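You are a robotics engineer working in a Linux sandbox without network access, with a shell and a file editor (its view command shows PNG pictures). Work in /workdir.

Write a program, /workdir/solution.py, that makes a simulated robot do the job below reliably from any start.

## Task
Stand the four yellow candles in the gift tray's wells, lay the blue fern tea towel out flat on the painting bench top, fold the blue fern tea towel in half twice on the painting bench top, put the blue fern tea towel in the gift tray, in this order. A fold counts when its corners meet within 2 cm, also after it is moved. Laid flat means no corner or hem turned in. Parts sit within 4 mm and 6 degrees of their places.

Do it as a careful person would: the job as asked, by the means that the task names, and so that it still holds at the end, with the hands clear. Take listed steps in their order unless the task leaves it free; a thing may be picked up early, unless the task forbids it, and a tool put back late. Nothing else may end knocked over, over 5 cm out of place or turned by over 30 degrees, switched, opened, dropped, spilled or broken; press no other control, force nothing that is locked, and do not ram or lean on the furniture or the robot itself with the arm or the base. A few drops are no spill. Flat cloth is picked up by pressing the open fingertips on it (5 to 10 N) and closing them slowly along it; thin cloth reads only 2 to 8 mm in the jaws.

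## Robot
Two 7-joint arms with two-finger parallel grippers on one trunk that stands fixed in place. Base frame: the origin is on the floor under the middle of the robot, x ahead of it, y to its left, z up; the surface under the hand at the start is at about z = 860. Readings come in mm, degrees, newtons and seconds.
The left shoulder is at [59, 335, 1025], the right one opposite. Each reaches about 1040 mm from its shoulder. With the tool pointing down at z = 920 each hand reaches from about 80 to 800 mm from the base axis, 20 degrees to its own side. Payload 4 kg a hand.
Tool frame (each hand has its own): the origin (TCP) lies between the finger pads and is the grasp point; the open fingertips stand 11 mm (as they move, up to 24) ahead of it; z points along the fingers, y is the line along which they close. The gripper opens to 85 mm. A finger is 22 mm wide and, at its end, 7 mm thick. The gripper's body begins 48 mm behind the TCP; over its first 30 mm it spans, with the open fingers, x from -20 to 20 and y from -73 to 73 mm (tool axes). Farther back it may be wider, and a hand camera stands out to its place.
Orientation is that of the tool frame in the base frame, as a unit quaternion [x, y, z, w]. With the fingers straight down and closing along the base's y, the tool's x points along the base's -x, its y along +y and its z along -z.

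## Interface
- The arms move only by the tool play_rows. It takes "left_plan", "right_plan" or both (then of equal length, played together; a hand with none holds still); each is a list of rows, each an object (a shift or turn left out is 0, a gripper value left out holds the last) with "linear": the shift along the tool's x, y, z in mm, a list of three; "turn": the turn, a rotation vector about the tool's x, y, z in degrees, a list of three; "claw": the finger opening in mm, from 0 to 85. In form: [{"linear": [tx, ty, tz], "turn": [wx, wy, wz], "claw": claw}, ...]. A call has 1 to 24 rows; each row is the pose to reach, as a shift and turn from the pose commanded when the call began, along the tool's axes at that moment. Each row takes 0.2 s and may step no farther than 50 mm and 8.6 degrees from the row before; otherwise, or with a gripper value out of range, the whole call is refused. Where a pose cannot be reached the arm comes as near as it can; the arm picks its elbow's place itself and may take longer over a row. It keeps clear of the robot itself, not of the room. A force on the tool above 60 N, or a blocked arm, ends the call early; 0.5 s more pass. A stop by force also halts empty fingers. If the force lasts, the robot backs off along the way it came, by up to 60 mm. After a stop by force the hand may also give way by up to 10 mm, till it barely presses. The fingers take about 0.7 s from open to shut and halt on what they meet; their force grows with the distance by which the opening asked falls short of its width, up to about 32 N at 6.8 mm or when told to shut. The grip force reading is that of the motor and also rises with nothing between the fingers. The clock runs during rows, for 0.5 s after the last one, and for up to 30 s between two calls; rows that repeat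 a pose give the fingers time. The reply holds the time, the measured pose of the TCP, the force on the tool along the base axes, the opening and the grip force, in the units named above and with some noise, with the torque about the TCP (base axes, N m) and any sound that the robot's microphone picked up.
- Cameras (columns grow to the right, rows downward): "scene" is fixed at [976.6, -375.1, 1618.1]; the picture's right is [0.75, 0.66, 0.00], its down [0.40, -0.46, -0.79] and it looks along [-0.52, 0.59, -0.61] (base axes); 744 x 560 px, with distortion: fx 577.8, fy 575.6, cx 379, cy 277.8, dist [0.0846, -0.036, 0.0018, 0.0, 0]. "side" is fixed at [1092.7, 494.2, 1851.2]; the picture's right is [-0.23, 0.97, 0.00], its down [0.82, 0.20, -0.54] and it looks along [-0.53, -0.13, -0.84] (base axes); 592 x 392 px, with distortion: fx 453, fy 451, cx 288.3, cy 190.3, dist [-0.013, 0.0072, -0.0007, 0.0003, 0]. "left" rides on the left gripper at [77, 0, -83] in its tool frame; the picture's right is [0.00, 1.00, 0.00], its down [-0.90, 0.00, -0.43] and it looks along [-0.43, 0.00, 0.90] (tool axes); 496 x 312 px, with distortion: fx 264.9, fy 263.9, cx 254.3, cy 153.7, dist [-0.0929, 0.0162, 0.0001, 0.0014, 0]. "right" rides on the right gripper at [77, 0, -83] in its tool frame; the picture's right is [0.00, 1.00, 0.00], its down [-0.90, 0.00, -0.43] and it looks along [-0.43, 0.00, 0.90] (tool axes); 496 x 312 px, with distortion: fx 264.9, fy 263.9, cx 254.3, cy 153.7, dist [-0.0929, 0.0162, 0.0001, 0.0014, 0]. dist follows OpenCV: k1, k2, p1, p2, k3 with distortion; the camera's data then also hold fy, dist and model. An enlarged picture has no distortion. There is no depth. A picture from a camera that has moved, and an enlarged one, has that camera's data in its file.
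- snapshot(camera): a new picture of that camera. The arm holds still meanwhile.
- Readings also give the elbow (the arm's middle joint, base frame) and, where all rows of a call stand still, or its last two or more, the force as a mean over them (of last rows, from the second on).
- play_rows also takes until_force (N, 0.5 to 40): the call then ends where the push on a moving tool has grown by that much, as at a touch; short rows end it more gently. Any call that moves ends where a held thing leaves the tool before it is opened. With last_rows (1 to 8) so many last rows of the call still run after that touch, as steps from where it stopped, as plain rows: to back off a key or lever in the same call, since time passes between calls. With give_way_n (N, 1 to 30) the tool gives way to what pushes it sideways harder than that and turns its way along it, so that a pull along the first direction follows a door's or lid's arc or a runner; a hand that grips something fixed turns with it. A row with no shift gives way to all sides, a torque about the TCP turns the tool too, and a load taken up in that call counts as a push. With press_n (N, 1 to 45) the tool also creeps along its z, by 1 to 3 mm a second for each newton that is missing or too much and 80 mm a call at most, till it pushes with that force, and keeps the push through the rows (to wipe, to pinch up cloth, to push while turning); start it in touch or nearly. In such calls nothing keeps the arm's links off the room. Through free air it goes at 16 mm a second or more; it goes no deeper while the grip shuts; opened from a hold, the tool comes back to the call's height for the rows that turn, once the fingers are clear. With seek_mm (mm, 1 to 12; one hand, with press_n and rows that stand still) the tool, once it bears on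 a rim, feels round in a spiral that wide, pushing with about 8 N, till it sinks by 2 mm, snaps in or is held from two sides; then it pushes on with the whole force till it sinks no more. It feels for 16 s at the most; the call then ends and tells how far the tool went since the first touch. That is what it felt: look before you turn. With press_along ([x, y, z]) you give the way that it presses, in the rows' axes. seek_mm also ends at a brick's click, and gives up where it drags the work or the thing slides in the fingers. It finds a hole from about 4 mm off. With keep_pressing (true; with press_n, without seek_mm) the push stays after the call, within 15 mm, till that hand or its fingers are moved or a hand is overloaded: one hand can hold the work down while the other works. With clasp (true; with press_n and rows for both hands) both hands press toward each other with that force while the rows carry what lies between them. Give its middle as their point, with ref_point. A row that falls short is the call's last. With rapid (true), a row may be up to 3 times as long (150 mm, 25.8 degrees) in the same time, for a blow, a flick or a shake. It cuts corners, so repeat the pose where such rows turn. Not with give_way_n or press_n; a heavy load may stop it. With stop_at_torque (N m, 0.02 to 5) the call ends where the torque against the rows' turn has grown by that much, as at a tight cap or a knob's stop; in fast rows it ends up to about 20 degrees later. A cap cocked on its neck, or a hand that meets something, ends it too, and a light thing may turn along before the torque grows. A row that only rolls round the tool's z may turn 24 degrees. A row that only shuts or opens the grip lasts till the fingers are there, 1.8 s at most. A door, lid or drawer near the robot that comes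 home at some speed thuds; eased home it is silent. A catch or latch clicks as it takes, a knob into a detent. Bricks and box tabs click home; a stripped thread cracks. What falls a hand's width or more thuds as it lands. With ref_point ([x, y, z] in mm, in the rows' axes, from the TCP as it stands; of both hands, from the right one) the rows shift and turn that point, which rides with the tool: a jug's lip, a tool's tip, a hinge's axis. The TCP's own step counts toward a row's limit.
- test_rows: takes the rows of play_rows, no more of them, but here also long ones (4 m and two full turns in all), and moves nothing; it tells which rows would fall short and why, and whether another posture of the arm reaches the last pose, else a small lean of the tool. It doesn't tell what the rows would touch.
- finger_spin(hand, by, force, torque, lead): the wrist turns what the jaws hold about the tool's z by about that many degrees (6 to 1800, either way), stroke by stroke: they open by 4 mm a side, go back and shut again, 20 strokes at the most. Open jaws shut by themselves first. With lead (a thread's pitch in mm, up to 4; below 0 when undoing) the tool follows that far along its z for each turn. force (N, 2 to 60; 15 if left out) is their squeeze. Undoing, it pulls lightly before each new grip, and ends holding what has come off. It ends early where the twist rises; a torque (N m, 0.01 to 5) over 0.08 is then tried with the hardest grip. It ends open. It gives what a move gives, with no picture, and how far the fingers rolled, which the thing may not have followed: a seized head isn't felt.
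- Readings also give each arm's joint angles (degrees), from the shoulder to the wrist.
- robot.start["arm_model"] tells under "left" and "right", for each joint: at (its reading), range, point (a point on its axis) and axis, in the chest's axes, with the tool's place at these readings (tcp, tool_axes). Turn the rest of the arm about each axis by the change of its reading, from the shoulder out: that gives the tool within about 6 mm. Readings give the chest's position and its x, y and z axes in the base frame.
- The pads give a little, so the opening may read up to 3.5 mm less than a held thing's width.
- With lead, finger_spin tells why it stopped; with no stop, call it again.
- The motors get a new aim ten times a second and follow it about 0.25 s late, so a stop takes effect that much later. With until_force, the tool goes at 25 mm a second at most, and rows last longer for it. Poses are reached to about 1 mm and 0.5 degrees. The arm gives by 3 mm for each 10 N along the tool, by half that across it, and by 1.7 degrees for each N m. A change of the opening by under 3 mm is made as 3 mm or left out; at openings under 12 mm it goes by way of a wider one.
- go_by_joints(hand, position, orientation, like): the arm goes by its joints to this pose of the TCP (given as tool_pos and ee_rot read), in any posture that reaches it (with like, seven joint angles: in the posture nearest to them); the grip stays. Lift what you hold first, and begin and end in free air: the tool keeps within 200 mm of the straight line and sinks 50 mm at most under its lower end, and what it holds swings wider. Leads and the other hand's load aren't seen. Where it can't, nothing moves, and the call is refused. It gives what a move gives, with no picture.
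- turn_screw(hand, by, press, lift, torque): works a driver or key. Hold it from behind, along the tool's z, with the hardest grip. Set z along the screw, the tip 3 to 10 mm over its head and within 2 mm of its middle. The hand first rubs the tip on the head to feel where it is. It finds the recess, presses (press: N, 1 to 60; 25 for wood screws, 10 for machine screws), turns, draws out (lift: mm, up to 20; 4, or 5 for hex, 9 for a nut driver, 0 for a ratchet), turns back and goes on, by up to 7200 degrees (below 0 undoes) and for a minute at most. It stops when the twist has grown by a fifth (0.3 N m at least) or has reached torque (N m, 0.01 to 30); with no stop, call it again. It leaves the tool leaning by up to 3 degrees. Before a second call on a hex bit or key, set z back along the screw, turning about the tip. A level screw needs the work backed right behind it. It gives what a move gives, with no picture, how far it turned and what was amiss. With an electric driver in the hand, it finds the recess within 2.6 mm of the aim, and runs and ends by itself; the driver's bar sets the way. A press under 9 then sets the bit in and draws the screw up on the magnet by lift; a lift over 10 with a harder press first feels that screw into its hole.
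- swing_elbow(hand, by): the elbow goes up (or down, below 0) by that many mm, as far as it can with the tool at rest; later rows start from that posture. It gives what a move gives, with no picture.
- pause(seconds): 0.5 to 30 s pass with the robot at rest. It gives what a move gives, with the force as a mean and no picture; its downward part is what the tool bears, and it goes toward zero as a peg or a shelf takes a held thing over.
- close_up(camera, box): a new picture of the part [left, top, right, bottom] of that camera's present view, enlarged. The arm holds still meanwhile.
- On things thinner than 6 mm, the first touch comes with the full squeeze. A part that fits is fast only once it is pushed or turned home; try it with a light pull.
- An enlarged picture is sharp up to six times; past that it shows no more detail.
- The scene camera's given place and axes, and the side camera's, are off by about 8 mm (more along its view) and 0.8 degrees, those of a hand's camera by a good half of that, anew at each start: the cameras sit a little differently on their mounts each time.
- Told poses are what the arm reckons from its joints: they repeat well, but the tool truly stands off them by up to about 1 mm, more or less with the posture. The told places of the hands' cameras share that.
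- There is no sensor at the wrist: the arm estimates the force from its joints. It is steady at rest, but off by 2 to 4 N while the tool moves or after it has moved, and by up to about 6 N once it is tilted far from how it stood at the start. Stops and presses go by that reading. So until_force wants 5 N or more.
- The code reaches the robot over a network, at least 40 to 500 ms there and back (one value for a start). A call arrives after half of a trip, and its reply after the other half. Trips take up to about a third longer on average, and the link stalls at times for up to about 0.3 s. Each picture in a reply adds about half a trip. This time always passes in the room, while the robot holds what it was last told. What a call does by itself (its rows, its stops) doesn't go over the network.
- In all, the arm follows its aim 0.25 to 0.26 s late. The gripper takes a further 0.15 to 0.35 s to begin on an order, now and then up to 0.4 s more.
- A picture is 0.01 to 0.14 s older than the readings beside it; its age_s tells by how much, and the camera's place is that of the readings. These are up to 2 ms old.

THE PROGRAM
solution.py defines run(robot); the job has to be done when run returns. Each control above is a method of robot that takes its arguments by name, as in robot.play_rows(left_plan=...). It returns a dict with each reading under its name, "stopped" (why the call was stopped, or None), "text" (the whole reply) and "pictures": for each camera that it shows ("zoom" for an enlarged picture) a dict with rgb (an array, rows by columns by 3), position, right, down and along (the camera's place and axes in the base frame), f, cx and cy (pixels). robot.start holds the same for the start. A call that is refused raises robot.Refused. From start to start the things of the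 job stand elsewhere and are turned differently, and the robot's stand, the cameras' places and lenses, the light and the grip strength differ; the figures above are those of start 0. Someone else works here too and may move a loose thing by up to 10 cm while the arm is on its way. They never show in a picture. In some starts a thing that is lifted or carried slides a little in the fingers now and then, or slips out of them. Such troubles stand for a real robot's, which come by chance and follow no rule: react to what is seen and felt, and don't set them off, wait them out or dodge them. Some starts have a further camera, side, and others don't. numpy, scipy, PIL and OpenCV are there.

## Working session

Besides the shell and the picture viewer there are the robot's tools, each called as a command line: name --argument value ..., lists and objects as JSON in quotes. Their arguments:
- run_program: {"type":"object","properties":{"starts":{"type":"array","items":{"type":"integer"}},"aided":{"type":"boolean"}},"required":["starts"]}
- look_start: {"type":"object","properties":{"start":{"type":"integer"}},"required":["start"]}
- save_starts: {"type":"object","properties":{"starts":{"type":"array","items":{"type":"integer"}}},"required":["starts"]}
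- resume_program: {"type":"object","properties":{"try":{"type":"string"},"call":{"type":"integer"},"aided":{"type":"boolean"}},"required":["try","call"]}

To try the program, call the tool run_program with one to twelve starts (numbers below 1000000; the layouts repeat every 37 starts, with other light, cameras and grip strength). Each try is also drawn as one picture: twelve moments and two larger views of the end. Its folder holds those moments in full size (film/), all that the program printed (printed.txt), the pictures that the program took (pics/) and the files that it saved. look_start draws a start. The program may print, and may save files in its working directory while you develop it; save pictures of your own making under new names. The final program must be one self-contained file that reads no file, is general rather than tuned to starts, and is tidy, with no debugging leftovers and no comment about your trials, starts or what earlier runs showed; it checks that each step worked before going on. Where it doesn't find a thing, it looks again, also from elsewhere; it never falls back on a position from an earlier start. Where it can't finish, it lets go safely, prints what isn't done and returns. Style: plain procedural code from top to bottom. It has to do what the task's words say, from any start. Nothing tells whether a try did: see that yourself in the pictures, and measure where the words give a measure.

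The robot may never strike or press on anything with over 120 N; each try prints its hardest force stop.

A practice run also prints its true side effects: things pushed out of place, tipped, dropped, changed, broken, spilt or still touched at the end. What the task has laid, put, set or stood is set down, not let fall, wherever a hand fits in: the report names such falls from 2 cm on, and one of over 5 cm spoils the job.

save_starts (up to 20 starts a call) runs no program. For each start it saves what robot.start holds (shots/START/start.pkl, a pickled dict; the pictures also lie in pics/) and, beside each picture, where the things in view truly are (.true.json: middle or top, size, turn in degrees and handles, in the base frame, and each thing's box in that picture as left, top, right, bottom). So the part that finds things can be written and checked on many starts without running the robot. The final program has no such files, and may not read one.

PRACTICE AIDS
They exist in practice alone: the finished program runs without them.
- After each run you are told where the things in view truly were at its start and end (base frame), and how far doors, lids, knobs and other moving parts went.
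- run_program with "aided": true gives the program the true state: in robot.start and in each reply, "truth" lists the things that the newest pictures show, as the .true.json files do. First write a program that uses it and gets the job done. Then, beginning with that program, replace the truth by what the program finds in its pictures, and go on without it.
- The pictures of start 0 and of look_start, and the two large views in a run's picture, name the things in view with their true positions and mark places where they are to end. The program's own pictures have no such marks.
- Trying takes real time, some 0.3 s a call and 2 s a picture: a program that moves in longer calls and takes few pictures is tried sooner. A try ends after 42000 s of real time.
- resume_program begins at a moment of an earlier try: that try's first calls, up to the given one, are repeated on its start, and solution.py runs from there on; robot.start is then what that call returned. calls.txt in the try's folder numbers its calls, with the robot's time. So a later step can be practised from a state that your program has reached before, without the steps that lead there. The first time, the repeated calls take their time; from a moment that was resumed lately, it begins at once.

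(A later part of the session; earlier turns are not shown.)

```bash
cd /workdir && sed -n 232,448p src/f_towel.py
```

```text
    points = {hand: hold[0] for hand, (hold, _) in holds.items()}

    def both(width, *places):
        return {hand: [to([edge + ahead, middle + SIDE[hand] * width / 2, BENCH + height], hold[1] + turn, 0.0)
                       for ahead, height in places] for hand, (hold, turn) in holds.items()}

    pinch(robot, {hand: hold for hand, (hold, _) in holds.items()})
    width = np.clip(0.93 * np.linalg.norm(points["left"] - points["right"]), 205.0, 360.0)
    move(robot, {hand: [to(at(points[hand], BENCH + 60.0)), *path] for hand, path in both(width, (100.0, 270.0)).items()})
    width = draw_taut(robot, 430.0)
    move(robot, both(width, (-40.0, 280.0), (-40.0, 110.0), (30.0, 60.0), (190.0, 35.0), (260.0, 6.0)), speed=200.0)
    tips = {hand: pose_of(hand)[0][:2] + [0.0, 5.0 * SIDE[hand]] for hand in HANDS}
    grip(robot, HANDS, 50.0)
    iron(robot, {hand: (tip, along(0.0)) for hand, tip in tips.items()}, BENCH + 1.0, UNROLL + FLATTEN)
    return [tip + [PLEAT, 0.0] for tip in tips.values()]


def spread_corners(towel, corners):
    """Where the towel lies spread and square to the robot: its near and its far pair of corners, left first. Otherwise None."""
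    corners = sorted([corner for corner in corners if corner["score"] > 0.42][:4], key=lambda corner: -corner["place"][1])
    if len(corners) < 4 or towel["open"] < 0.88:
        return None
    pairs = list(zip(*(sorted(side, key=lambda corner: corner["place"][0]) for side in (corners[:2], corners[2:]))))
    near, far = np.array([[corner["place"] for corner in pair] for pair in pairs])
    if np.linalg.norm(far - near, axis=1).min() < TOWEL_WIDTH - 18.0 or abs(heading(near[0] + far[0] - near[1] - far[1]) - 90.0) > 20.0:
        return None
    return pairs if near[:, 0].min() > state["edge"] + 12.0 else None


def unevenness(pair, opposite):
    """By how much a long hem or the short ones fall short of their lengths, or its corners of lying square and flat."""
    sides = [np.linalg.norm(a["place"] - b["place"]) for a, b in zip(pair, opposite)]
    return max(TOWEL_LENGTH - np.linalg.norm(pair[0]["place"] - pair[1]["place"]), np.ptp(sides) + 6.0, TOWEL_WIDTH + 8.0 - min(sides),
               300.0 * (1.0 - min(corner["score"] for corner in pair)))


def smooth(robot, pair):
    """Stroke both corners of a long hem outward, and draw them apart till it is straight."""
    hem = pair[0]["place"] - pair[1]["place"]
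    pull = max(TOWEL_LENGTH - np.linalg.norm(hem), 0.0) / 2 + 1.0

    def both(inset, height, shift=0.0):
        return {hand: on_cloth(hand, (corner["place"] + inset * (corner["long"] + corner["short"]) + SIDE[hand] * shift * unit(hem),
                                      heading(SIDE[hand] * hem), 0.0), height, 0.0) for hand, corner in zip(HANDS, pair)}

    rise(robot, HANDS, 100.0)
    move(robot, both(45.0, 110.0))
    move(robot, both(45.0, 9.0))
    move(robot, both(13.0, 5.0), speed=60.0)
    rows = {hand: row_to(hand, pose_of(hand)[0] + at(SIDE[hand] * pull * unit(hem), 0.0), tool_frame(hand)[1], None) for hand in HANDS}
    pulls = {hand: [{"linear": [share * shift for shift in row["linear"]]} for share in (0.25, 0.5, 0.75, 1.0)]
             for hand, row in rows.items()}
    keep(robot.play_rows(**{hand + "_plan": [{}] * 5 + pulls[hand] for hand in HANDS}, press_n=5.0))
    grip(robot, HANDS, 16.0)


def splay(robot, hand, corner):
    """Press both fingers on a corner and open them outward: the inner one holds the cloth, and the outer one unfolds its tip."""
    inward = unit(corner["long"] + corner["short"])
    point = corner["place"] + 44.0 * inward
    yaw = min((heading(inward) + side for side in (90.0, -90.0)), key=lambda yaw: abs(wrap(yaw - azimuth(hand, point))))
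    hold = point, yaw, -2.0 * inward
    hover(robot, {hand: hold}, 12.0)
    move(robot, {hand: [on_cloth(hand, hold, height) for height in (25.0, 3.0)]})
    keep(robot.play_rows(**{hand + "_plan": [{}] * 5}, press_n=6.0))
    rows = [row_to(hand, pose_of(hand)[0] - at(wider / 2 * inward, 0.0), tool_frame(hand)[1], 12.0 + wider)
            for wider in (11.0, 22.0, 33.0, 44.0)]
    keep(robot.play_rows(**{hand + "_plan": rows + rows[-1:] * 3}, press_n=6.0))


def turned_end(towel):
    """Where the towel lies spread but for a short hem that is turned over on top: the hand on that side. Otherwise None."""
    _, axes, size, ends = both_ends(towel, along(90.0))
    ends = dict(zip(HANDS, ends))
    spread = towel["open"] >= 0.82 and abs(axes[0][0]) <= 0.25 and min(end["span"] for end in ends.values()) >= 235.0
    if not spread or not 20.0 < TOWEL_LENGTH - size[0] < 56.0:
        return None
    hand = max(HANDS, key=lambda hand: abs(ends[hand]["hem"] - STRIPE))
    return hand if from_wells(ends[hand]["place"]) > 132.0 + TOWEL_LENGTH - size[0] else None


def turn_back(robot, towel, turned):
    """Hold the towel down with one hand, and stroke the turned hem outward with the other."""
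    middle, axes, size = outline_box(towel, along(90.0))
    insets = {turned: TOWEL_LENGTH - size[0] + 20.0, other(turned): 30.0}
    holds = {hand: (middle + SIDE[hand] * (size[0] / 2 - insets[hand]) * axes[0], heading(SIDE[hand] * axes[0]), 0.0) for hand in HANDS}
    hover(robot, holds, 85.0)
    move(robot, {hand: [on_cloth(hand, hold, height) for height in (15.0, -10.0)] for hand, hold in holds.items()})
    keep(robot.play_rows(**{hand + "_plan": [{}] * 7 for hand in HANDS}, press_n=5.0))
    end = pose_of(turned)[0] + at(SIDE[turned] * (2.0 * insets[turned] - 24.0) * axes[0], 0.0)
    move(robot, {turned: to(end), other(turned): to()}, speed=40.0, within=30.0, press_n=5.0)


def rescaled(towel):
    """Correct the camera's depth where the flat towel shows too small or too large, by its stripes and its area alike."""
    stripes = [end["place"] - end["hem"] * end["out"] for end in both_ends(towel, along(90.0))[3]]
    scales = np.array([np.linalg.norm(stripes[0] - stripes[1]) / STRIPES_APART, np.sqrt(towel["open"])])
    if abs(scales.mean() - 1.0) < 0.012 or np.ptp(scales) > 0.007:
        return False
    state["error"][state["towel hand"]][2] += 470.0 * (1.0 - 1.0 / scales.mean())
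    return True


def ridge_near(robot, far):
    """Look aslant at the far corner that will come to lie on top, upside down. A ridge behind it would make it stand up then."""
    hand, corner = state["towel hand"], min(far, key=lambda corner: from_wells(corner["place"]))
    target = at(corner["place"] + 20.0 * corner["long"] + 25.0 * corner["short"], BENCH + 2.0)
    come_to(robot, hand, viewpoint(hand, target, 300.0, heading(corner["long"]), aslant=55.0), target, 150.0)
    return hem_bulge(close_up(robot, hand, target, 70.0), corner)


def lay_flat(robot, slides):
    """Spread the towel till it lies flat. Returns its map, and its near and far pair of corners."""
    let_go, near, hoped, allowed = [], state["towel"].mean(0)[:2], 0.0, 14.0
    strokes, stalls, splayed, ridge = 0, 0, [], 3.5
    while state["reading"]["t"] < PATIENCE:
        try:
            towel = look_at_towel(robot, state["towel hand"], near)
            if from_wells(towel["middle"]) < 170.0:
                fetch(robot, towel)
                near = state["place"]
                continue
            corners = towel_corners(towel)
            pairs = spread_corners(towel, corners)
            if pairs is not None:
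                flaws = [unevenness(*pairs), unevenness(*pairs[::-1])]
                flat = towel["open"] > 0.965 and max(flaws) < allowed
                if (flat or strokes == 2 and max(flaws) < 24.0) and rescaled(towel):
                    continue
                hand, corner = min((item for pair in pairs for item in zip(HANDS, pair)), key=lambda item: item[1]["score"])
                if flat:
                    if ridge_near(robot, pairs[1]) < ridge:
                        return towel, *pairs
                    ridge += 0.7
                elif corner["score"] < 0.955 and all(np.linalg.norm(corner["place"] - place) > 60.0 for place in splayed):
                    splayed, near = splayed + [corner["place"]], towel["middle"]
                    splay(robot, hand, corner)
                    continue
                elif strokes < 2 and corner["score"] > 0.78:
                    strokes, allowed, near = strokes + 1, min(allowed + 1.5, 20.0), towel["middle"]
                    smooth(robot, pairs[int(flaws[1] + 0.1 * (strokes == 1) > flaws[0])])
                    continue
            elif strokes == 0 and turned_end(towel):
                strokes, near, hoped = 1, towel["middle"], 0.0
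                turn_back(robot, towel, turned_end(towel))
                continue
            stalls, strokes, splayed, hoped = stalls + (towel["open"] < hoped), 0, [], 0.0
            holds = long_hem(towel, corners, let_go) if stalls < 2 else None
            if holds is None:
                let_go = drag(robot, towel, corners, let_go, stalls < 2 and (slides == 0 or slides < 2 and towel["open"] > 0.56))
                near, slides, stalls = let_go[0] + 200.0 * unit(state["place"] - let_go[0]), (slides + 1) % 3, 0
            else:
                let_go, near, hoped = lay(robot, holds), state["place"], min(towel["open"] + 0.04, 0.93)
            state["tried"] = []
        except Setback as setback:
            print("Spreading the towel again:", setback)
            put_cloth_down(robot)
    raise GiveUp("the towel would not lie flat")


def find_room(robot):
    """Choose the place on the bench for spreading and folding: beside the tray, where both hands reach."""
    way = np.sign(state["tray side"][1])
    hand = state["towel hand"] = "right" if way > 0 else "left"
    rise(robot, HANDS, 150.0)
    move(robot, {other(hand): parked(other(hand))}, within=150.0)
    state["edge"] = find_edge(robot, hand)
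    tray = way * tray_axes()[0][1]
    apart = np.clip(tray, 365.0, 627.0)
    state["place"] = np.array([state["edge"] + 160.0, way * (tray - apart)])
    state["room"] = {way: way * min(apart - 200.0, 330.0), -way: -way * 280.0}
    state["tried"] = []


# ---------------------------------------------------------------- folding the towel and putting it in the tray

ARC = ((0.06, 0.3), (0.28, 0.8), (0.55, 1.0), (0.8, 0.62), (0.95, 0.22), (1.0, 0.0))      # shares of a fold's length and height


def over_arc(starts, ends, way, low, height, arc):
    """Each hand's waypoints along a part of the arc from its start to its end, each a point and a heading.

    The hands come down leaning into the fold, so that the hem falls forward from them."""
    return {hand: [to(at(start + share * (ends[hand][0] - start), low + raised * height),
                      yaw + share * wrap(ends[hand][1] - yaw), -25.0 * share * way) for share, raised in arc]
            for hand, (start, yaw) in starts.items()}


def lay_down(robot, paths, way, level):
    """Follow the paths to the end of a fold, let go, and wipe the hem flat. Returns the lines that were wiped."""
    move(robot, paths, speed=150.0)
    check_hold(list(paths))
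    lines = {hand: (pose_of(hand)[0][:2], way) for hand in paths}
    grip(robot, list(paths), 30.0)
    iron(robot, lines, level, WIPE)
    return lines


def corner_near(robot, hand, place):
    """The place of the flat corner that this hand's camera sees near this one."""
    corners = towel_corners(towel_map(snapshot(robot, hand), place, 110.0))
    return next((corner["place"] for corner in corners if corner["score"] > 0.5 and np.linalg.norm(corner["place"] - place) < 60.0), place)


def fold_lengthwise(robot, towel, near, far):
    """With both hands, draw the towel nearer and fold its near long hem onto the far one. Returns the strip's middle and its way."""
    near, far = (np.array([corner["place"] for corner in pair]) for pair in (near, far))
    half = np.linalg.norm(near[0] - near[1]) / 2 - 22.0

    def beside(hem, offset):
        way = unit(hem[0] - hem[1])
        middle = hem.mean(0) + offset * along(heading(way) - 90.0)
        return {hand: (middle + SIDE[hand] * half * way, heading(SIDE[hand] * way)) for hand in HANDS}

    ahead = unit((far - near).sum(0))
    holds = {hand: (*start, 1.5 * ahead) for hand, start in beside(near, 14.0).items()}
    pinch(robot, holds, towel)
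```

```bash
cd /workdir && cat src/e_cloth.py
```

```text
# ---------------------------------------------------------------- seeing the towel

def largest(mask):
    """The largest connected part of a mask."""
    blobs = ndimage.label(mask)[0]
    return mask & (blobs == np.bincount(blobs[mask], minlength=1).argmax())


def towel_map(view, near, half, level=BENCH + 2.0):
    """The towel seen from straight above: the map's points, where cloth is, where it is white, and the share that lies open."""
    points = grid(near, half, level, STEP)
    red, _, cool = tones(view)
    cool, light = sample(view, cool - red, points), sample(view, red + 3.0, points) - 3.0
    dyed = largest(cv2.morphologyEx((cool > 0.95).astype(np.uint8), cv2.MORPH_CLOSE, disc(8.0 / STEP)) > 0)
    beside = ndimage.distance_transform_edt(~dyed) * STEP
    cloth = (beside < 3.0) & (cool > 0.7) | (beside < 14.0) & (cool > 0.35) & (light + 1.3 * cool > 0.4) | dyed & (cool > 0.3)
    cloth = ndimage.binary_fill_holes(largest(cloth))
    return {"points": points[..., :2], "cloth": cloth, "white": cloth & (cool < 1.0) & (light > -0.5), "middle": near,
            "level": level, "open": cloth.sum() * STEP ** 2 / (TOWEL_LENGTH * TOWEL_WIDTH)}


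def towel_corners(towel):
    """Corners that lie clear on the bench, best first, each told by its square outline and the hem's stripe.

    A corner holds its place, the ways along its long and its short hem, and a score up to 1."""
    points, cloth, white = towel["points"][::2, ::2], towel["cloth"], towel["white"]
    kinds = [cv2.blur(kind.astype(np.float32), (2, 2))[::2, ::2] for kind in (cloth & ~white, white, ~cloth)]
    patches = [(0, 3.0, 12.0, 3.0, 22.0), (1, STRIPE - 2.2, STRIPE + 2.2, 3.0, 24.0), (0, STRIPE + 8.0, STRIPE + 18.0, 4.0, 20.0),
               (2, -11.0, -3.0, 0.0, 22.0), (2, 0.0, 18.0, -10.0, -3.0), (2, 18.0, 40.0, -10.0, -3.0)]
    offsets = grid((0.0, 0.0), 50.0, 0.0, 2 * STEP)[..., :2]
    best, ways = np.zeros(points.shape[:2], np.float32), np.zeros(points.shape + (2,))
    for angle in np.arange(0.0, 360.0, 10.0):
        for turn in (-90.0, 90.0):
            u, v = offsets @ along(angle), offsets @ along(angle + turn)
            score = 1.0
            for kind, u0, u1, v0, v1 in patches:
                patch = ((u >= u0) & (u <= u1) & (v >= v0) & (v <= v1)).astype(np.float32)
                score = score * cv2.filter2D(kinds[kind], -1, patch / patch.sum(), borderType=cv2.BORDER_CONSTANT)
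            ways[score > best] = along(angle), along(angle + turn)
            best = np.maximum(best, score)
    corners = []
    while best.max() > 0.2 and len(corners) < 6:
        peak = np.unravel_index(best.argmax(), best.shape)
        corners.append(dict(sharpened(towel, points[peak], *ways[peak]), score=float(best[peak])))
        best[np.linalg.norm(points - points[peak], axis=2) < 48.0] = 0.0
    return corners


def sharpened(towel, place, long, short):
    """A corner with its hems turned to agree with the stripe, and its place at the very tip of the cloth."""
    offsets = towel["points"] - place
    u, v = offsets @ long, offsets @ short
    stripe = offsets[towel["white"] & (np.abs(u - STRIPE) < 11.0) & (v > 0.0) & (v < 42.0)]
    if len(stripe) > 30:
        way = np.linalg.eigh(np.cov(stripe.T))[1][:, 1]
        short = way * np.sign(way @ short)
        long = unit(long - (long @ short) * short)
    distance = np.hypot(u, v)
    near = offsets[towel["cloth"] & (distance < distance[towel["cloth"]].min() + 12.0)]
    depth = near @ unit(long + short)
    return {"place": place + near[depth < depth.min() + 1.5].mean(0) - 2.0 * unit(long + short), "long": long, "short": short}


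def pointed_tips(towel):
    """Where the outline stands out most, in the form of corners with a low score."""
    outline = towel["points"][towel["cloth"] & ~ndimage.binary_erosion(towel["cloth"])]
    inside = towel["points"][towel["cloth"]]
    tips = []
    for angle in range(0, 360, 30):
        place = outline[np.argmax(outline @ along(angle))]
        near = inside[np.linalg.norm(inside - place, axis=1) < 45.0] - place
        inward, share = heading(near.mean(0)), len(near) * STEP ** 2 / (np.pi * 45.0 ** 2)
        tips.append({"place": place, "long": along(inward - 45.0), "short": along(inward + 45.0),
                     "score": float(np.clip(1.0 - 2.0 * share, 0.0, 0.55)), "tip": True})
    return tips


def find_edge(robot, hand):
    """How far ahead the bench's near edge lies."""
    target = at(state["towel"].mean(0), BENCH)
    view = look_at(robot, hand, target, 460.0, 80.0 * SIDE[hand])
    red, green, cool = tones(view)
    wood = (np.abs(red) < 0.5) & (np.abs(cool - red) < 0.25) & (np.abs(red - green) < 0.12)
    points = grid(target - [130.0, 0.0, 0.0], (170.0, 130.0), BENCH, 2.0)
    share = sample(view, np.maximum(wood, blue(view)), points).mean(1)
    return points[np.argmin(np.cumsum(share - 0.6)), 0, 0]


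def hem_end(towel, corner):
    """Follow the long hem from a corner for as long as it runs smoothly along the outline.

    Returns the end in the form of a corner, with the length of the hem up to there."""
    outline = max(cv2.findContours(towel["cloth"].astype(np.uint8), cv2.RETR_EXTERNAL, cv2.CHAIN_APPROX_NONE)[0], key=len)[:, 0]
    outline = ndimage.gaussian_filter1d(towel["points"][outline[:, 1], outline[:, 0]], 2.0, axis=0, mode="wrap")
    outline = np.roll(outline, -np.linalg.norm(outline - corner["place"], axis=1).argmin(), axis=0)
    if (outline[-20] - outline[20]) @ corner["long"] > 0.0:
        outline = outline[::-1]
    lengths = np.concatenate([[0.0], np.cumsum(np.linalg.norm(np.diff(outline, axis=0), axis=1))])
    path = np.column_stack([np.interp(np.arange(0.0, 460.0, 4.0), lengths, outline[:, k]) for k in (0, 1)])
    inward = np.sign(wrap(heading(corner["short"]) - heading(corner["long"])))
    bends = np.zeros(len(path))
    for k in range(12, len(path) - 6):
        bends[k] = inward * wrap(heading(path[k + 6] - path[k]) - heading(path[k] - path[k - 9]))
    k = next((k for k in range(12, 96) if abs(bends[k]) > 27.0 or path[k, 0] < state["edge"] + 22.0), 96)
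    if bends[k] > 27.0:
        k += bends[k:k + 7].argmax()
    long = unit(path[k - 10] - path[k - 2])
    return {"place": path[k], "long": long, "short": along(heading(long) - 90.0 * inward), "score": 0.0, "length": 4.0 * k}


def outline_box(towel, lengthwise):
    """The middle, the two axes and the size of the rectangle round the towel; the first axis is near the given way."""
    points = towel["points"][cv2.morphologyEx(towel["cloth"].astype(np.uint8), cv2.MORPH_OPEN, disc(2.0)) > 0]
    turn = cv2.minAreaRect(points.astype(np.float32))[2] - heading(lengthwise)
    axes = np.array([along(heading(lengthwise) + (turn + 45.0) % 90.0 - 45.0 + side) for side in (0.0, -90.0)])
    low, high = (points @ axes.T).min(0), (points @ axes.T).max(0)
    return (low + high) / 2 @ axes, axes, high - low


def striped_end(towel, place, out):
    """The folded towel's end near this place: its middle, the way out, and how its stripe lies."""
    depth = (place - towel["points"]) @ out
    stripe = towel["points"][towel["white"] & (depth < 42.0)] - place
    if len(stripe) < 100:
        return {"place": place, "out": out, "bend": 99.0, "span": 0.0, "hem": 0.0}
    for limit in (12.0, 8.0):
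        line = np.polyfit(stripe @ [-out[1], out[0]], stripe @ out, 1)
        misses = np.abs(np.polyval(line, stripe @ [-out[1], out[0]]) - stripe @ out)
        bend, stripe = np.percentile(misses, 98), stripe[misses < max(limit, np.median(misses))]
    axes = np.array([along(heading(out) - np.degrees(np.arctan(line[0])) + side) for side in (0.0, 90.0)])
    cloth = (towel["points"][towel["cloth"] & (depth < 60.0)] - place) @ axes.T
    middle = np.percentile(cloth[:, 1], [1, 99]).mean()
    outermost = np.percentile(cloth[np.abs(cloth[:, 1] - middle) < 25.0, 0], 99) if np.any(np.abs(cloth[:, 1] - middle) < 25.0) else 0.0
    return {"place": place + [outermost, middle] @ axes, "out": axes[0], "bend": bend, "span": np.ptp(stripe @ axes[1]),
            "hem": outermost - np.mean(stripe @ axes[0])}


def both_ends(towel, lengthwise):
    """The rectangle round the towel, as outline_box gives it, and its two striped ends."""
    middle, axes, size = outline_box(towel, lengthwise)
    return middle, axes, size, [striped_end(towel, middle + side * size[0] / 2 * axes[0], side * axes[0]) for side in (1.0, -1.0)]


def hem_bulge(view, corner):
    """How far the short hem bulges out behind this corner. In a slanting view, that is a ridge in the cloth."""
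    offsets = grid((20.0, 0.0), (60.0, 40.0), 0.0, 0.5) @ [at(corner["short"], 0.0), at(corner["long"], 0.0), UP]
    cloth = sample(view, blue(view), at(corner["place"], BENCH + 2.0) + offsets) > 0.5
    hem = 0.5 * cloth.argmax(1)[cloth[:, :104].any(1)][2:]
    return np.max(np.linspace(hem[0], hem[-1], len(hem)) - hem) if len(hem) > 80 else 0.0


def stand_by(hand, work):
    """A waypoint well to the side of the point at which the other hand works."""
    aside = np.clip(SIDE[hand] * work[1] + 560.0, 200.0, 860.0)
    return to([480.0, SIDE[hand] * aside, BENCH + 280.0], 50.0 * SIDE[hand], 0.0, 85.0)


def come_to(robot, hand, waypoint, work, within=16.0):
    """Bring one hand to its work, with the other out of its way."""
    rise(robot, HANDS, 100.0)
    idle = other(hand)
    if SIDE[hand] * (waypoint[0][1] - pose_of(idle)[0][1]) < 380.0:
        move(robot, {idle: stand_by(idle, work)}, idle=idle)
    move(robot, {hand: waypoint, idle: stand_by(idle, work)}, within=within, idle=idle)
    for arm in HANDS:
        untwist(robot, arm)


def look_at_towel(robot, hand, near, distance=470.0, level=BENCH + 2.0):
    """A map of the whole towel. Looks farther round where the towel is not near this point."""
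    searches = [(0.0, 0.0), (0.0, -300.0), (0.0, 300.0)]
    for looks in range(8):
        target = at(near, level)
        come_to(robot, hand, viewpoint(hand, target, distance), target, 150.0)
        view = snapshot(robot, hand)
        seen = towel_points(view, target, (330.0, 480.0))
        if len(seen):
            state["towel"] = seen
            near, half = (seen.max(0) + seen.min(0))[:2] / 2, (seen.max(0) - seen.min(0))[:2] / 2
            pixels = project(view, seen)
            if looks > 5 or pixels.min() > 10.0 and np.all(pixels.max(0) < [view["rgb"].shape[1] - 10.0, state["finger row"][hand] - 4.0]):
                return towel_map(close_up(robot, hand, at(near, level), half + 25.0), near, half + 40.0, level)
            near, distance = near - [15.0, 0.0], max(distance + 25.0, 3.2 * half[0])
        elif searches:
            near, distance = state["place"] + searches.pop(0), 560.0
    raise GiveUp("the towel was not found again")


def check_unmoved(robot, hand, towel, point):
    """From above the point, compare the towel's outline there with its map."""
    view = snapshot(robot, hand)
    points = np.dstack([towel["points"], np.full(towel["cloth"].shape, towel["level"])])
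    near = (np.linalg.norm(towel["points"] - point, axis=2) < 110.0) & (project(view, points)[..., 1] < state["finger row"][hand] - 4.0)
    inside = ndimage.distance_transform_edt(towel["cloth"]) * STEP > 8.0
    outside = ndimage.distance_transform_edt(~towel["cloth"]) * STEP > 8.0
    red, _, cool = tones(view)
    cool = sample(view, cool - red + 3.0, points) - 3.0
    if (near & (inside & (np.abs(cool) < 0.2) | outside & (cool > 0.95))).sum() * STEP ** 2 > 300.0:
        raise Setback("the towel has been moved")
```

```bash
cd /workdir && cat dev/x8.py; echo ------; cat dev/y9.py; echo -----; cat dev/xlib.py; echo ----; cat dev/errs.json; cat dev/dbg.py; cat dev/e10.py
```

```text
def strip(robot):
    towel=look_at_towel(robot,'right',state['place'],400.,863.)
    near,axes,size=outline_box(towel,along(90.))
    return towel,[striped_end(towel,near+s*size[0]/2*axes[0],s*axes[0]) for s in (1.,-1.)]
def pin2(robot,cant=3.,inset=14.,claw=50.,press=9.5,again=None,aside=0.):
    towel,ends=strip(robot); first,second=ends
    point,way=first['place']-inset*first['out']+[aside,0.],second['out']
    end=second['place']
    hand=min(HANDS,key=lambda hand:np.linalg.norm([point,end]-SHOULDER[hand][:2],axis=1).max())
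    hold=(point,heading(-first['out'])-90.*np.sign(way[1]),-cant*first['out'])
    hover(robot,{hand:hold},claw)
    def go(hold,press):
        move(robot,{hand:[on_cloth(hand,hold,1.+z) for z in (25.,3.)]})
        keep(robot.play_rows(**{hand+'_plan':[{},{},{},{'claw':0.}]},press_n=press)); gs('RES shut',[hand]); log('RES tilt',fmt(pose_of(hand)[2]))
    go(hold,press)
    if again:
        grip(robot,[hand],claw)
        go((point+again[0]*first['out'],hold[1],-again[1]*first['out']),press)
    move(robot,{hand:to(at(pose_of(hand)[0][:2]+30*way,960.))},speed=120.); gs('RES up',[hand]); Q(robot,'RES'); close_up(robot,hand,at(pose_of(hand)[0],900.),120.); zoom(robot,pose_of(hand)[0]-[0,0,40],'scene',70)
------
import json
def setup(robot,n):
    E=json.load(open('/workdir/dev/errs.json'))[str(n)]
    state['error']={h:np.array(v) for h,v in E['error'].items()}; state['finger row']=E['row']
def side_view(robot,tag,slants=(60.,),yaw=110.):
    q=Q(robot)
    towel=_look(robot,'right',q.mean(0)[:2]+[-60,90],300.,BENCH+5.)
    near,(way,_),size=outline_box(towel,along(-90.))
    end=striped_end(towel,near+size[0]/2*way,way)
    log(tag,'gate %.1f'%corner_gap(towel,size,end,90.),'size',fmt(size)); Q(robot,tag)
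    corner=near+size[0]/2*way+size[1]/2*along(heading(way)+90.)
    target=at(corner,BENCH+12.)
    for s in slants:
        hand=min(HANDS,key=lambda h:np.linalg.norm(corner+400*along(yaw)-SHOULDER[h][:2]))
        come_to(robot,hand,viewpoint(hand,target,300.,yaw,aslant=s),target,150.)
        close_up(robot,hand,target,60.); log('SIDE',hand,fmt(corner),fmt(way)); brief('  ',[hand])
def f2(robot,n,opening,inset,cant,pleat,back,press=9.5,wipe=None):
    setup(robot,n); q=Q(robot,'strip')
    towel=_look(robot,'right',q.mean(0)[:2]-[60,0],400.,BENCH+3.)
    near,axes,size,ends=both_ends(towel,along(90.))
    first,second=sorted(ends,key=lambda end:from_wells(end['place']))
    point,way=first['place']-inset*first['out'],second['out']
    end=second['place']-back*way+[2.,0.]
    hand=min(HANDS,key=lambda hand:np.linalg.norm([point,end]-SHOULDER[hand][:2],axis=1).max())
    side=90.*np.sign(way[1]); start=point,heading(-first['out'])-side
    hold=(*start,-cant*first['out'])
    hover(robot,{hand:hold},opening); drop=13.*((opening/85.)**3-(50/85.)**3)
    move(robot,{hand:[on_cloth(hand,hold,1.+h-drop) for h in (25.,3.)]}); gs('down',[hand])
    keep(robot.play_rows(**{hand+'_plan':[{},{},{},{'claw':0.}]},press_n=press)); gs('shut',[hand]); Q(robot,'pinched')
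    move(robot,{other(hand):stand_by(other(hand),max(point,end,key=lambda place:-SIDE[hand]*place[1]))},idle=other(hand))
    arc=over_arc({hand:start},{hand:(end,heading(way)-side)},way,BENCH+16.,120.,ARC)
    k=pleat/32.
    move(robot,arc,speed=150.); gs('over',[hand]); end=pose_of(hand)[0][:2]; Q(robot,'held')
    grip(robot,[hand],30.)
    iron(robot,{hand:(end,way)},BENCH+5.,wipe or ((10.,9.,30.),(pleat-2.,7.,30.),(pleat+10.,3.,30.)))
    rise(robot,[hand],40.); Q(robot,'wiped')
    iron(robot,{hand:(end+(pleat-32.)*way+(TOWEL_WIDTH/4-13.)*along(heading(way)-side),way)},BENCH+6.,FLATTEN)
    side_view(robot,'RESULT')
def tipshot(robot,hand):
    tip=pose_of(hand)[0]
    close_up(robot,hand,tip,45.)
def pn(robot,n,*variants):
    setup(robot,n)
    for k,(opening,inset,cant,press,steps) in enumerate(variants):
        q=Q(robot,'strip')
        towel=_look(robot,'right',q.mean(0)[:2]-[60,0],400.,BENCH+3.)
        ends=both_ends(towel,along(90.))[3]; first=ends[k]; hand=HANDS[k]
        point=first['place']-inset*first['out']; hold=(point,heading(-first['out'])+90.*SIDE[hand],-cant*first['out'])
        hover(robot,{hand:hold},opening); drop=13.*((opening/85.)**3-(50/85.)**3)
        move(robot,{hand:[on_cloth(hand,hold,1.+h-drop) for h in (25.,3.)]}); m0=reading(hand,'moment'); gs('down',[hand])
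        keep(robot.play_rows(**{hand+'_plan':[{},{},{}]+[{'claw':c} for c in steps]},press_n=press)); gs('shut',[hand]); log('tilt',fmt(pose_of(hand)[2]),'moment',fmt(reading(hand,'moment')-m0))
        tipshot(robot,hand); Q(robot,'pinched')
        move(robot,{hand:to(at(point-20*first['out'],BENCH+45.))},speed=100.); gs('lifted',[hand]); tipshot(robot,hand)
        zoom(robot,pose_of(hand)[0]-20*UP,'scene',62)
        if k+1<len(variants):
            move(robot,{hand:to(at(point,BENCH+12.))},speed=100.); grip(robot,[hand],50.)
class Enough(Exception): pass
def pk(robot,n,force):
    global lay_flat,fold_lengthwise,corner_height,corner_gap,look_at_towel,put_in_tray
    setup(robot,n); q=Q(robot,'strip'); calls=[0]; state['towel']=q
    def lay_flat(*a):
        calls[0]+=1
        if calls[0]>1: raise GiveUp('spoilt')
        return ()
    fold_lengthwise=lambda r:(q.mean(0)[:2]-[60,0],along(90.))
    _h,_g,_l=corner_height,corner_gap,look_at_towel
    def corner_height(*a):
        h=_h(*a); log('height %.1f'%h); return force.pop(0) if force else h
    def corner_gap(*a):
        g=_g(*a); log('gap %.1f'%g,fmt(a[1]),fmt(a[2])); return min(g,12.)
    def look_at_towel(*a):
        t=_l(*a); Q(robot,'look'); return t
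    pack_towel(robot)
-----
import fcntl,os
def pop():
    with open('/workdir/dev/queue.txt','r+') as f:
        fcntl.flock(f,fcntl.LOCK_EX); L=f.read().strip().split('\n'); f.seek(0); f.truncate(); f.write('\n'.join(L[1:])+'\n')
    return L[0]
def gs(tag,hs): log(tag,*['%s z%.1f F%.0f gap %.1f gf %.0f'%(h[0],pose_of(h)[0][2]-860,reading(h,'force')[2],reading(h,'finger_gap'),reading(h,'grasp_force')) for h in hs])
def resume(robot):
    keep(robot.start)
    robot.start.setdefault('pictures',{})
    for c in ('left','right','scene'): robot.start['pictures'][c]=snap(robot,c)
    learn_lenses(robot); state['edge']=tb()[0]-440; state['finger row']={h:190 for h in HANDS}
    X,Y=tb()[:2]; state['tried']=[]; state['tray side']=np.array([0,1.,0]); state['tray hand']='left'; state['towel hand']='right'
    state['wells']=np.array([[X-295+k*58.5,Y+27,RACK] for k in (-1.5,-.5,.5,1.5)])
    tray=Y+27; apart=np.clip(tray,355,627); state['place']=np.array([state['edge']+160,tray-apart]); state['room']={1.:min(apart-200,330),-1.:-280.}
def tb(): return state['truth']['painting bench top_top']['top']
def Q(robot,tag=None):
    snap(robot,'scene'); q=np.array(tw()['own_corners'],float)
    if tag: log(tag,q.astype(int).tolist(),'top',tw()['top_z'],'spread %.0f'%max(np.linalg.norm(a-b) for a,b in combinations(q,2)))
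    return q
def up(robot,hs,z): move(robot,{h:to(at(pose_of(h)[0],860+z)) for h in hs},speed=150.)
def run(robot):
    line=pop(); resume(robot); log('EXP',line)
    try: exec(line,globals(),{'robot':robot})
    except (Setback,GiveUp) as e: print(e)
----
{"275": {"error": {"left": [-1.92, 0.89, -2.62, -0.53, 0.37, 0.08], "right": [-4.06, 6.07, 9.94, 0.1, 0.01, -0.01]}, "row": {"left": 196.75, "right": 199.25}}, "277": {"error": {"left": [0.74, -0.54, 1.17, -0.3, 0.49, -0.09], "right": [-4.69, 3.84, 7.32, -0.92, 0.47, -0.08]}, "row": {"left": 202.75, "right": 189.0}}, "279": {"error": {"left": [-3.22, -3.23, 0.32, -0.09, 0.66, -0.21], "right": [-4.75, -0.24, -0.19, -0.02, 0.72, -0.04]}, "row": {"left": 208.75, "right": 201.5}}, "280": {"error": {"left": [1.27, 3.0, -0.52, -0.27, 0.32, 0.18], "right": [5.75, 3.48, -1.24, 0.1, -0.33, 0.11]}, "row": {"left": 193.25, "right": 193.75}}, "288": {"error": {"left": [-3.89, -3.0, -2.07, -0.53, 0.37, -0.14], "right": [0.14, -2.1, 1.61, -0.24, -0.23, -0.07]}, "row": {"left": 205.25, "right": 207.75}}, "291": {"error": {"left": [-3.49, 2.37, 0.3, -0.01, -0.27, 0.31], "right": [-3.13, -2.42, 0.22, -0.53, -0.02, -0.0]}, "row": {"left": 195.5, "right": 205.0}}, "294": {"error": {"left": [-1.06, 2.99, -0.74, -0.09, -0.04, 0.08], "right": [1.66, -1.2, 6.05, 0.2, -0.29, -0.05]}, "row": {"left": 199.25, "right": 209.5}}, "282": {"error": {"left": [-5.45, 0.11, 3.65, 0.1, 0.26, 0.5], "right": [-7.56, 1.77, 2.42, 0.71, 0.33, -0.12]}, "row": {"left": 205.5, "right": 206.5}}, "283": {"error": {"left": [-5.43, 0.38, 0.8, 0.16, 0.24, 0.28], "right": [4.33, -3.08, -6.02, 0.11, -0.36, -0.24]}, "row": {"left": 202.0, "right": 206.75}}, "284": {"error": {"left": [1.22, 1.54, -11.75, -0.48, -0.23, 0.03], "right": [-7.71, -0.59, 0.35, -0.02, 0.14, 0.36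]}, "row": {"left": 193.5, "right": 202.0}}, "287": {"error": {"left": [-4.64, 2.86, 3.96, 0.23, 0.07, 0.43], "right": [-5.45, -1.51, -8.05, 0.5, 0.61, 0.2]}, "row": {"left": 199.25, "right": 210.5}}}
import time
STARTS={(356, 410, 1201): 0, (373, -49, 1204): 1, (342, 158, 1208): 2, (390, 449, 1128): 3, (408, 476, 1140): 4, (344, 150, 1204): 5, (417, 194, 1164): 6, (414, 199, 1158): 7, (416, 196, 1108): 8, (385, 252, 1168): 9, (361, 105, 1165): 10, (271, 609, 1189): 11, (386, 250, 1155): 12, (432, 157, 1141): 13, (356, 292, 1175): 14, (325, 435, 1208): 15, (370, 70, 1182): 16, (391, 242, 1142): 17, (401, 226, 1145): 18, (357, 118, 1157): 19, (376, 264, 1151): 20, (352, 296, 1201): 21, (433, 154, 1114): 22, (387, 247, 1187): 23, (296, 589, 1198): 24, (367, 82, 1176): 25, (342, 422, 1199): 26, (335, 546, 1154): 27, (354, 128, 1196): 28, (332, 177, 1213): 29, (454, 432, 1127): 30, (411, 486, 1161): 31, (444, 313, 1112): 32, (366, 279, 1212): 33, (420, 187, 1160): 34, (334, 174, 1194): 35, (309, 214, 1210): 36}
T0=time.time()
def which(robot):
    p=np.array(robot.start['left_tool_pos'])
    return STARTS[min(STARTS,key=lambda k:np.linalg.norm(p-k))]
def log(*a):
    with open('log.txt','a') as f: print('[%.1f/%.0f]'%(state['reading']['t'],time.time()-T0),*a,file=f)
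def brief(tag,hs=HANDS):
    log(tag,*["| %s %s F%s gap %.1f gf %.1f"%(h[0],pose_of(h)[0].round(1).tolist(),reading(h,'force').tolist(),reading(h,'finger_gap'),reading(h,'grasp_force')) for h in hs])
_keep=keep
def keep(r):
    if r.get('truth'):
        for t in r['truth']:
            if 'votive' not in t['name']: state.setdefault('truth',{})[t['name']+('_top' if 'top' in t else '')]=t
        state['truth_all']=r['truth']
    r=_keep(r)
    if r.get('stopped') and 'as was asked' not in r['stopped']: log('STOP',r['stopped'][:90])
    return r
def snap(robot,c): return keep(robot.snapshot(camera=c))['pictures'][c]
def tw(): return state['truth']['blue fern tea towel']
def tcorners(robot,cam='scene'):
    if cam: snap(robot,cam)
    t=tw(); log('corners',np.array(t['own_corners'],int).tolist(),'open',t['lies_open'],'top',t['top_z']); return np.array(t['own_corners'])
def zoom(robot,P,cam='side',half=50):
    p=robot.start['pictures'][cam]
    d=np.array(P,float)-p['position']; z=d@p['along']; u=p['f']*(d@p['right'])/z+p['cx']; v=p['f']*(d@p['down'])/z+p['cy']
    H,W=p['rgb'].shape[:2]; hv=half*H/W
    u=np.clip(u,half,W-half);v=np.clip(v,hv,H-hv)
    return keep(robot.close_up(camera=cam,box=[int(u-half),int(v-hv),int(u+half),int(v+hv)]))['pictures']['zoom']
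def fmt(x):
    if isinstance(x,np.ndarray): return str(np.round(x,2 if np.abs(x).max(initial=0)<=1.01 else 1).tolist()) if x.size<=16 else '<%s>'%(x.shape,)
    if isinstance(x,(float,np.floating)): return '%.2f'%x
    if isinstance(x,dict): return '{'+','.join('%s:%s'%(k,fmt(v)) for k,v in x.items())+'}' if 'rgb' not in x else 'view'
    if isinstance(x,(list,tuple)): return '('+','.join(fmt(v) for v in x[:8])+')'
    if callable(x) or hasattr(x,'play_rows'): return ''
    return str(x)
def trace(*names,args=False,hands=False):
    for n in names:
        def mk(n,f):
            def w(*a,**k):
                r=f(*a,**k)
                log(n,*([fmt(list(a)),fmt(k)] if args else []),'->',fmt(r))
                if hands:
                    hs=[h for h in HANDS if any(isinstance(x,(str,list,tuple,dict)) and (h==x if isinstance(x,str) else any(isinstance(y,str) and y==h for y in x)) for x in a)]
                    brief('   ',hs)
                return r
            return w
        globals()[n]=mk(n,globals()[n])
_move=move
def move(robot,paths,*a,**k):
    try: return _move(robot,paths,*a,**k)
    except Setback as e:
        if 'fell' in str(e): log('SHORT',fmt(paths)); brief('  '); log(state['reading']['text'][:400].replace('\n',' '))
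        raise
_print=print
def print(*a,**k):
    if 'file' in k: return _print(*a,**k)
    log('PRINT',*[str(x)[:110] for x in a])
def tcandles(tag='true'):
    log(tag,[(c['centre'],c['tilt']) for c in state.get('truth_all',[]) if 'votive' in c['name']])
trace('hem_bulge','rescaled','striped_end','mounting_error','outline_box','corner_near','strip_flaw','corner_gap','unevenness','tray_moved','draw_taut','find_candle','scoop_place')
def gs(tag,hs): log(tag,*['%s z%.0f gap %.1f gf %.0f F%s'%(h[0],pose_of(h)[0][2]-860,reading(h,'finger_gap'),reading(h,'grasp_force'),reading(h,'force').round().astype(int).tolist()) for h in hs])
_pinch=pinch
def pinch(robot,holds,*a):
    log('pinch',fmt({h:v[:2] for h,v in holds.items()}))
    try: _pinch(robot,holds,*a)
    finally: gs('  shut',holds)
_look=look_at_towel
def look_at_towel(robot,hand,near,*a,**k):
    t=_look(robot,hand,near,*a,**k)
    log('SEE area %.3f'%t['open'],hand,fmt(state['error'][hand]),'level',t['level'])
    if 'truth' not in state: return t
    q=tcorners(robot,None)
    if t['open']<.3 and t['level']>863: log('  spread %.0f'%max(np.linalg.norm(a-b) for a,b in combinations(q,2)))
    elif t['level']>862.5: log('  pairs %.0f %.0f'%(np.linalg.norm(q[0]-q[1]),np.linalg.norm(q[2]-q[3])))
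    return t
_tc=towel_corners
def towel_corners(t):
    r=_tc(t); log('  seen',[(c['place'].round().astype(int).tolist(),round(c['score'],2)) for c in r if c['score']>.45]); return r
def mark(*names):
    for n in names:
        def mk(n,f):
            def w(*a,**k): log('DO',n); return f(*a,**k)
            return w
        globals()[n]=mk(n,globals()[n])
mark('splay','turn_back','unfold','smooth','lay','drag','fold_lengthwise','fold_across','slide','fetch','lift','scoop','put_in_tray','stand_up','put_in_well')
_mv=move
def move(robot,paths,*a,**k):
    r=_mv(robot,paths,*a,**k)
    if k.get('within')==60. and len(list(paths.values())[0])==3: log('  lifted')
    if k.get('speed')==50.: gs('  under',paths)
    return r
_ut=untwist
def untwist(robot,hand):
    j=reading(hand,'joint angles'); _ut(robot,hand)
    if abs(j[0])>120 or abs(j[2])>60: log('untwist',hand,fmt(j),fmt(reading(hand,'joint angles')))
_fr=find_room
def find_room(robot):
    tcandles(); _fr(robot); log('room',fmt(state['place']))
_fw=find_wells
def find_wells(v,n,*a):
    r=_fw(v,n,*a)
    if a==(200.,): log('  wells',None if r is None else fmt(r[0].mean(0)-state['wells'].mean(0)))
    return r
_li=lift
def lift(robot,hand):
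    try: _li(robot,hand)
    finally: gs('  hanging',[hand])
PATIENCE=PATIENCE
_run=run
def run(robot):
    import traceback
    try: _run(robot)
    except Exception: log('CRASH',traceback.format_exc()[-700:]); _print('CRASH')
    log('END')
```

```bash
cd /workdir && sed -n 432,480p src/f_towel.py
```

```text
    corners = towel_corners(towel_map(snapshot(robot, hand), place, 110.0))
    return next((corner["place"] for corner in corners if corner["score"] > 0.5 and np.linalg.norm(corner["place"] - place) < 60.0), place)


def fold_lengthwise(robot, towel, near, far):
    """With both hands, draw the towel nearer and fold its near long hem onto the far one. Returns the strip's middle and its way."""
    near, far = (np.array([corner["place"] for corner in pair]) for pair in (near, far))
    half = np.linalg.norm(near[0] - near[1]) / 2 - 22.0

    def beside(hem, offset):
        way = unit(hem[0] - hem[1])
        middle = hem.mean(0) + offset * along(heading(way) - 90.0)
        return {hand: (middle + SIDE[hand] * half * way, heading(SIDE[hand] * way)) for hand in HANDS}

    ahead = unit((far - near).sum(0))
    holds = {hand: (*start, 1.5 * ahead) for hand, start in beside(near, 14.0).items()}
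    pinch(robot, holds, towel)
    move(robot, {hand: to(at(hold[0], BENCH + 30.0)) for hand, hold in holds.items()}, speed=120.0)
    half = max(draw_taut(robot, 2 * half + 26.0) / 2, half + 2.0)       # the middle of a slack hem flops back
    far = far - max(far[:, 0].min() - state["edge"] - 165.0, GATHER) * ahead
    starts = beside(far, PLEAT - TOWEL_WIDTH)
    move(robot, over_arc(starts, beside(far, -PLEAT), ahead, BENCH + 13.0, 80.0, ARC[:3]), speed=120.0)
    check_hold(HANDS)
    far = np.array([corner_near(robot, hand, place) for hand, place in zip(HANDS, far)])
    lay_down(robot, over_arc(starts, beside(far, -PLEAT), ahead, BENCH + 13.0, 80.0, ARC[3:]), ahead, BENCH + 2.0)
    return far.mean(0) - TOWEL_WIDTH / 4 * ahead, unit(far[0] - far[1])


def unfold(robot, middle, axes, size):
    """Lay the strip out again by the top layer of its far side, where its hems are."""
    lay(robot, {hand: ((middle + [SIDE[hand] * (size[0] / 2 - 22.0), size[1] / 2 - 32.0] @ axes, heading(SIDE[hand] * axes[0]), 0.0),
                       90.0 - heading(axes[0])) for hand in HANDS})


def fold_across(robot, towel, first, second):
    """Fold the strip's first end onto its second. Returns the middle and the way to the open end."""
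    point, way = first["place"] - 14.0 * first["out"], second["out"]
    end = second["place"] - (GATHER + PLEAT + 6.5) * way + [2.0, 0.0]
    hand = min(HANDS, key=lambda hand: np.linalg.norm([point, end] - SHOULDER[hand][:2], axis=1).max())
    side = 90.0 * np.sign(way[1])
    start = point, heading(-first["out"]) - side
    pinch(robot, {hand: (*start, -2.4 * first["out"])}, towel)
    if reading(hand, "finger_gap") < 4.15:
        raise Setback("the pleat does not hold both layers")
    move(robot, {other(hand): stand_by(other(hand), max(point, end, key=lambda place: -SIDE[hand] * place[1]))}, idle=other(hand))
    arc = over_arc({hand: start}, {hand: (end, heading(way) - side)}, way, BENCH + 16.0, 120.0, ARC)
    end = lay_down(robot, arc, way, BENCH + 5.0)[hand][0]
    rise(robot, [hand], 40.0)
    iron(robot, {hand: (end + (TOWEL_WIDTH / 4 - 13.0) * along(heading(way) - side), way)}, BENCH + 6.0, FLATTEN)
```

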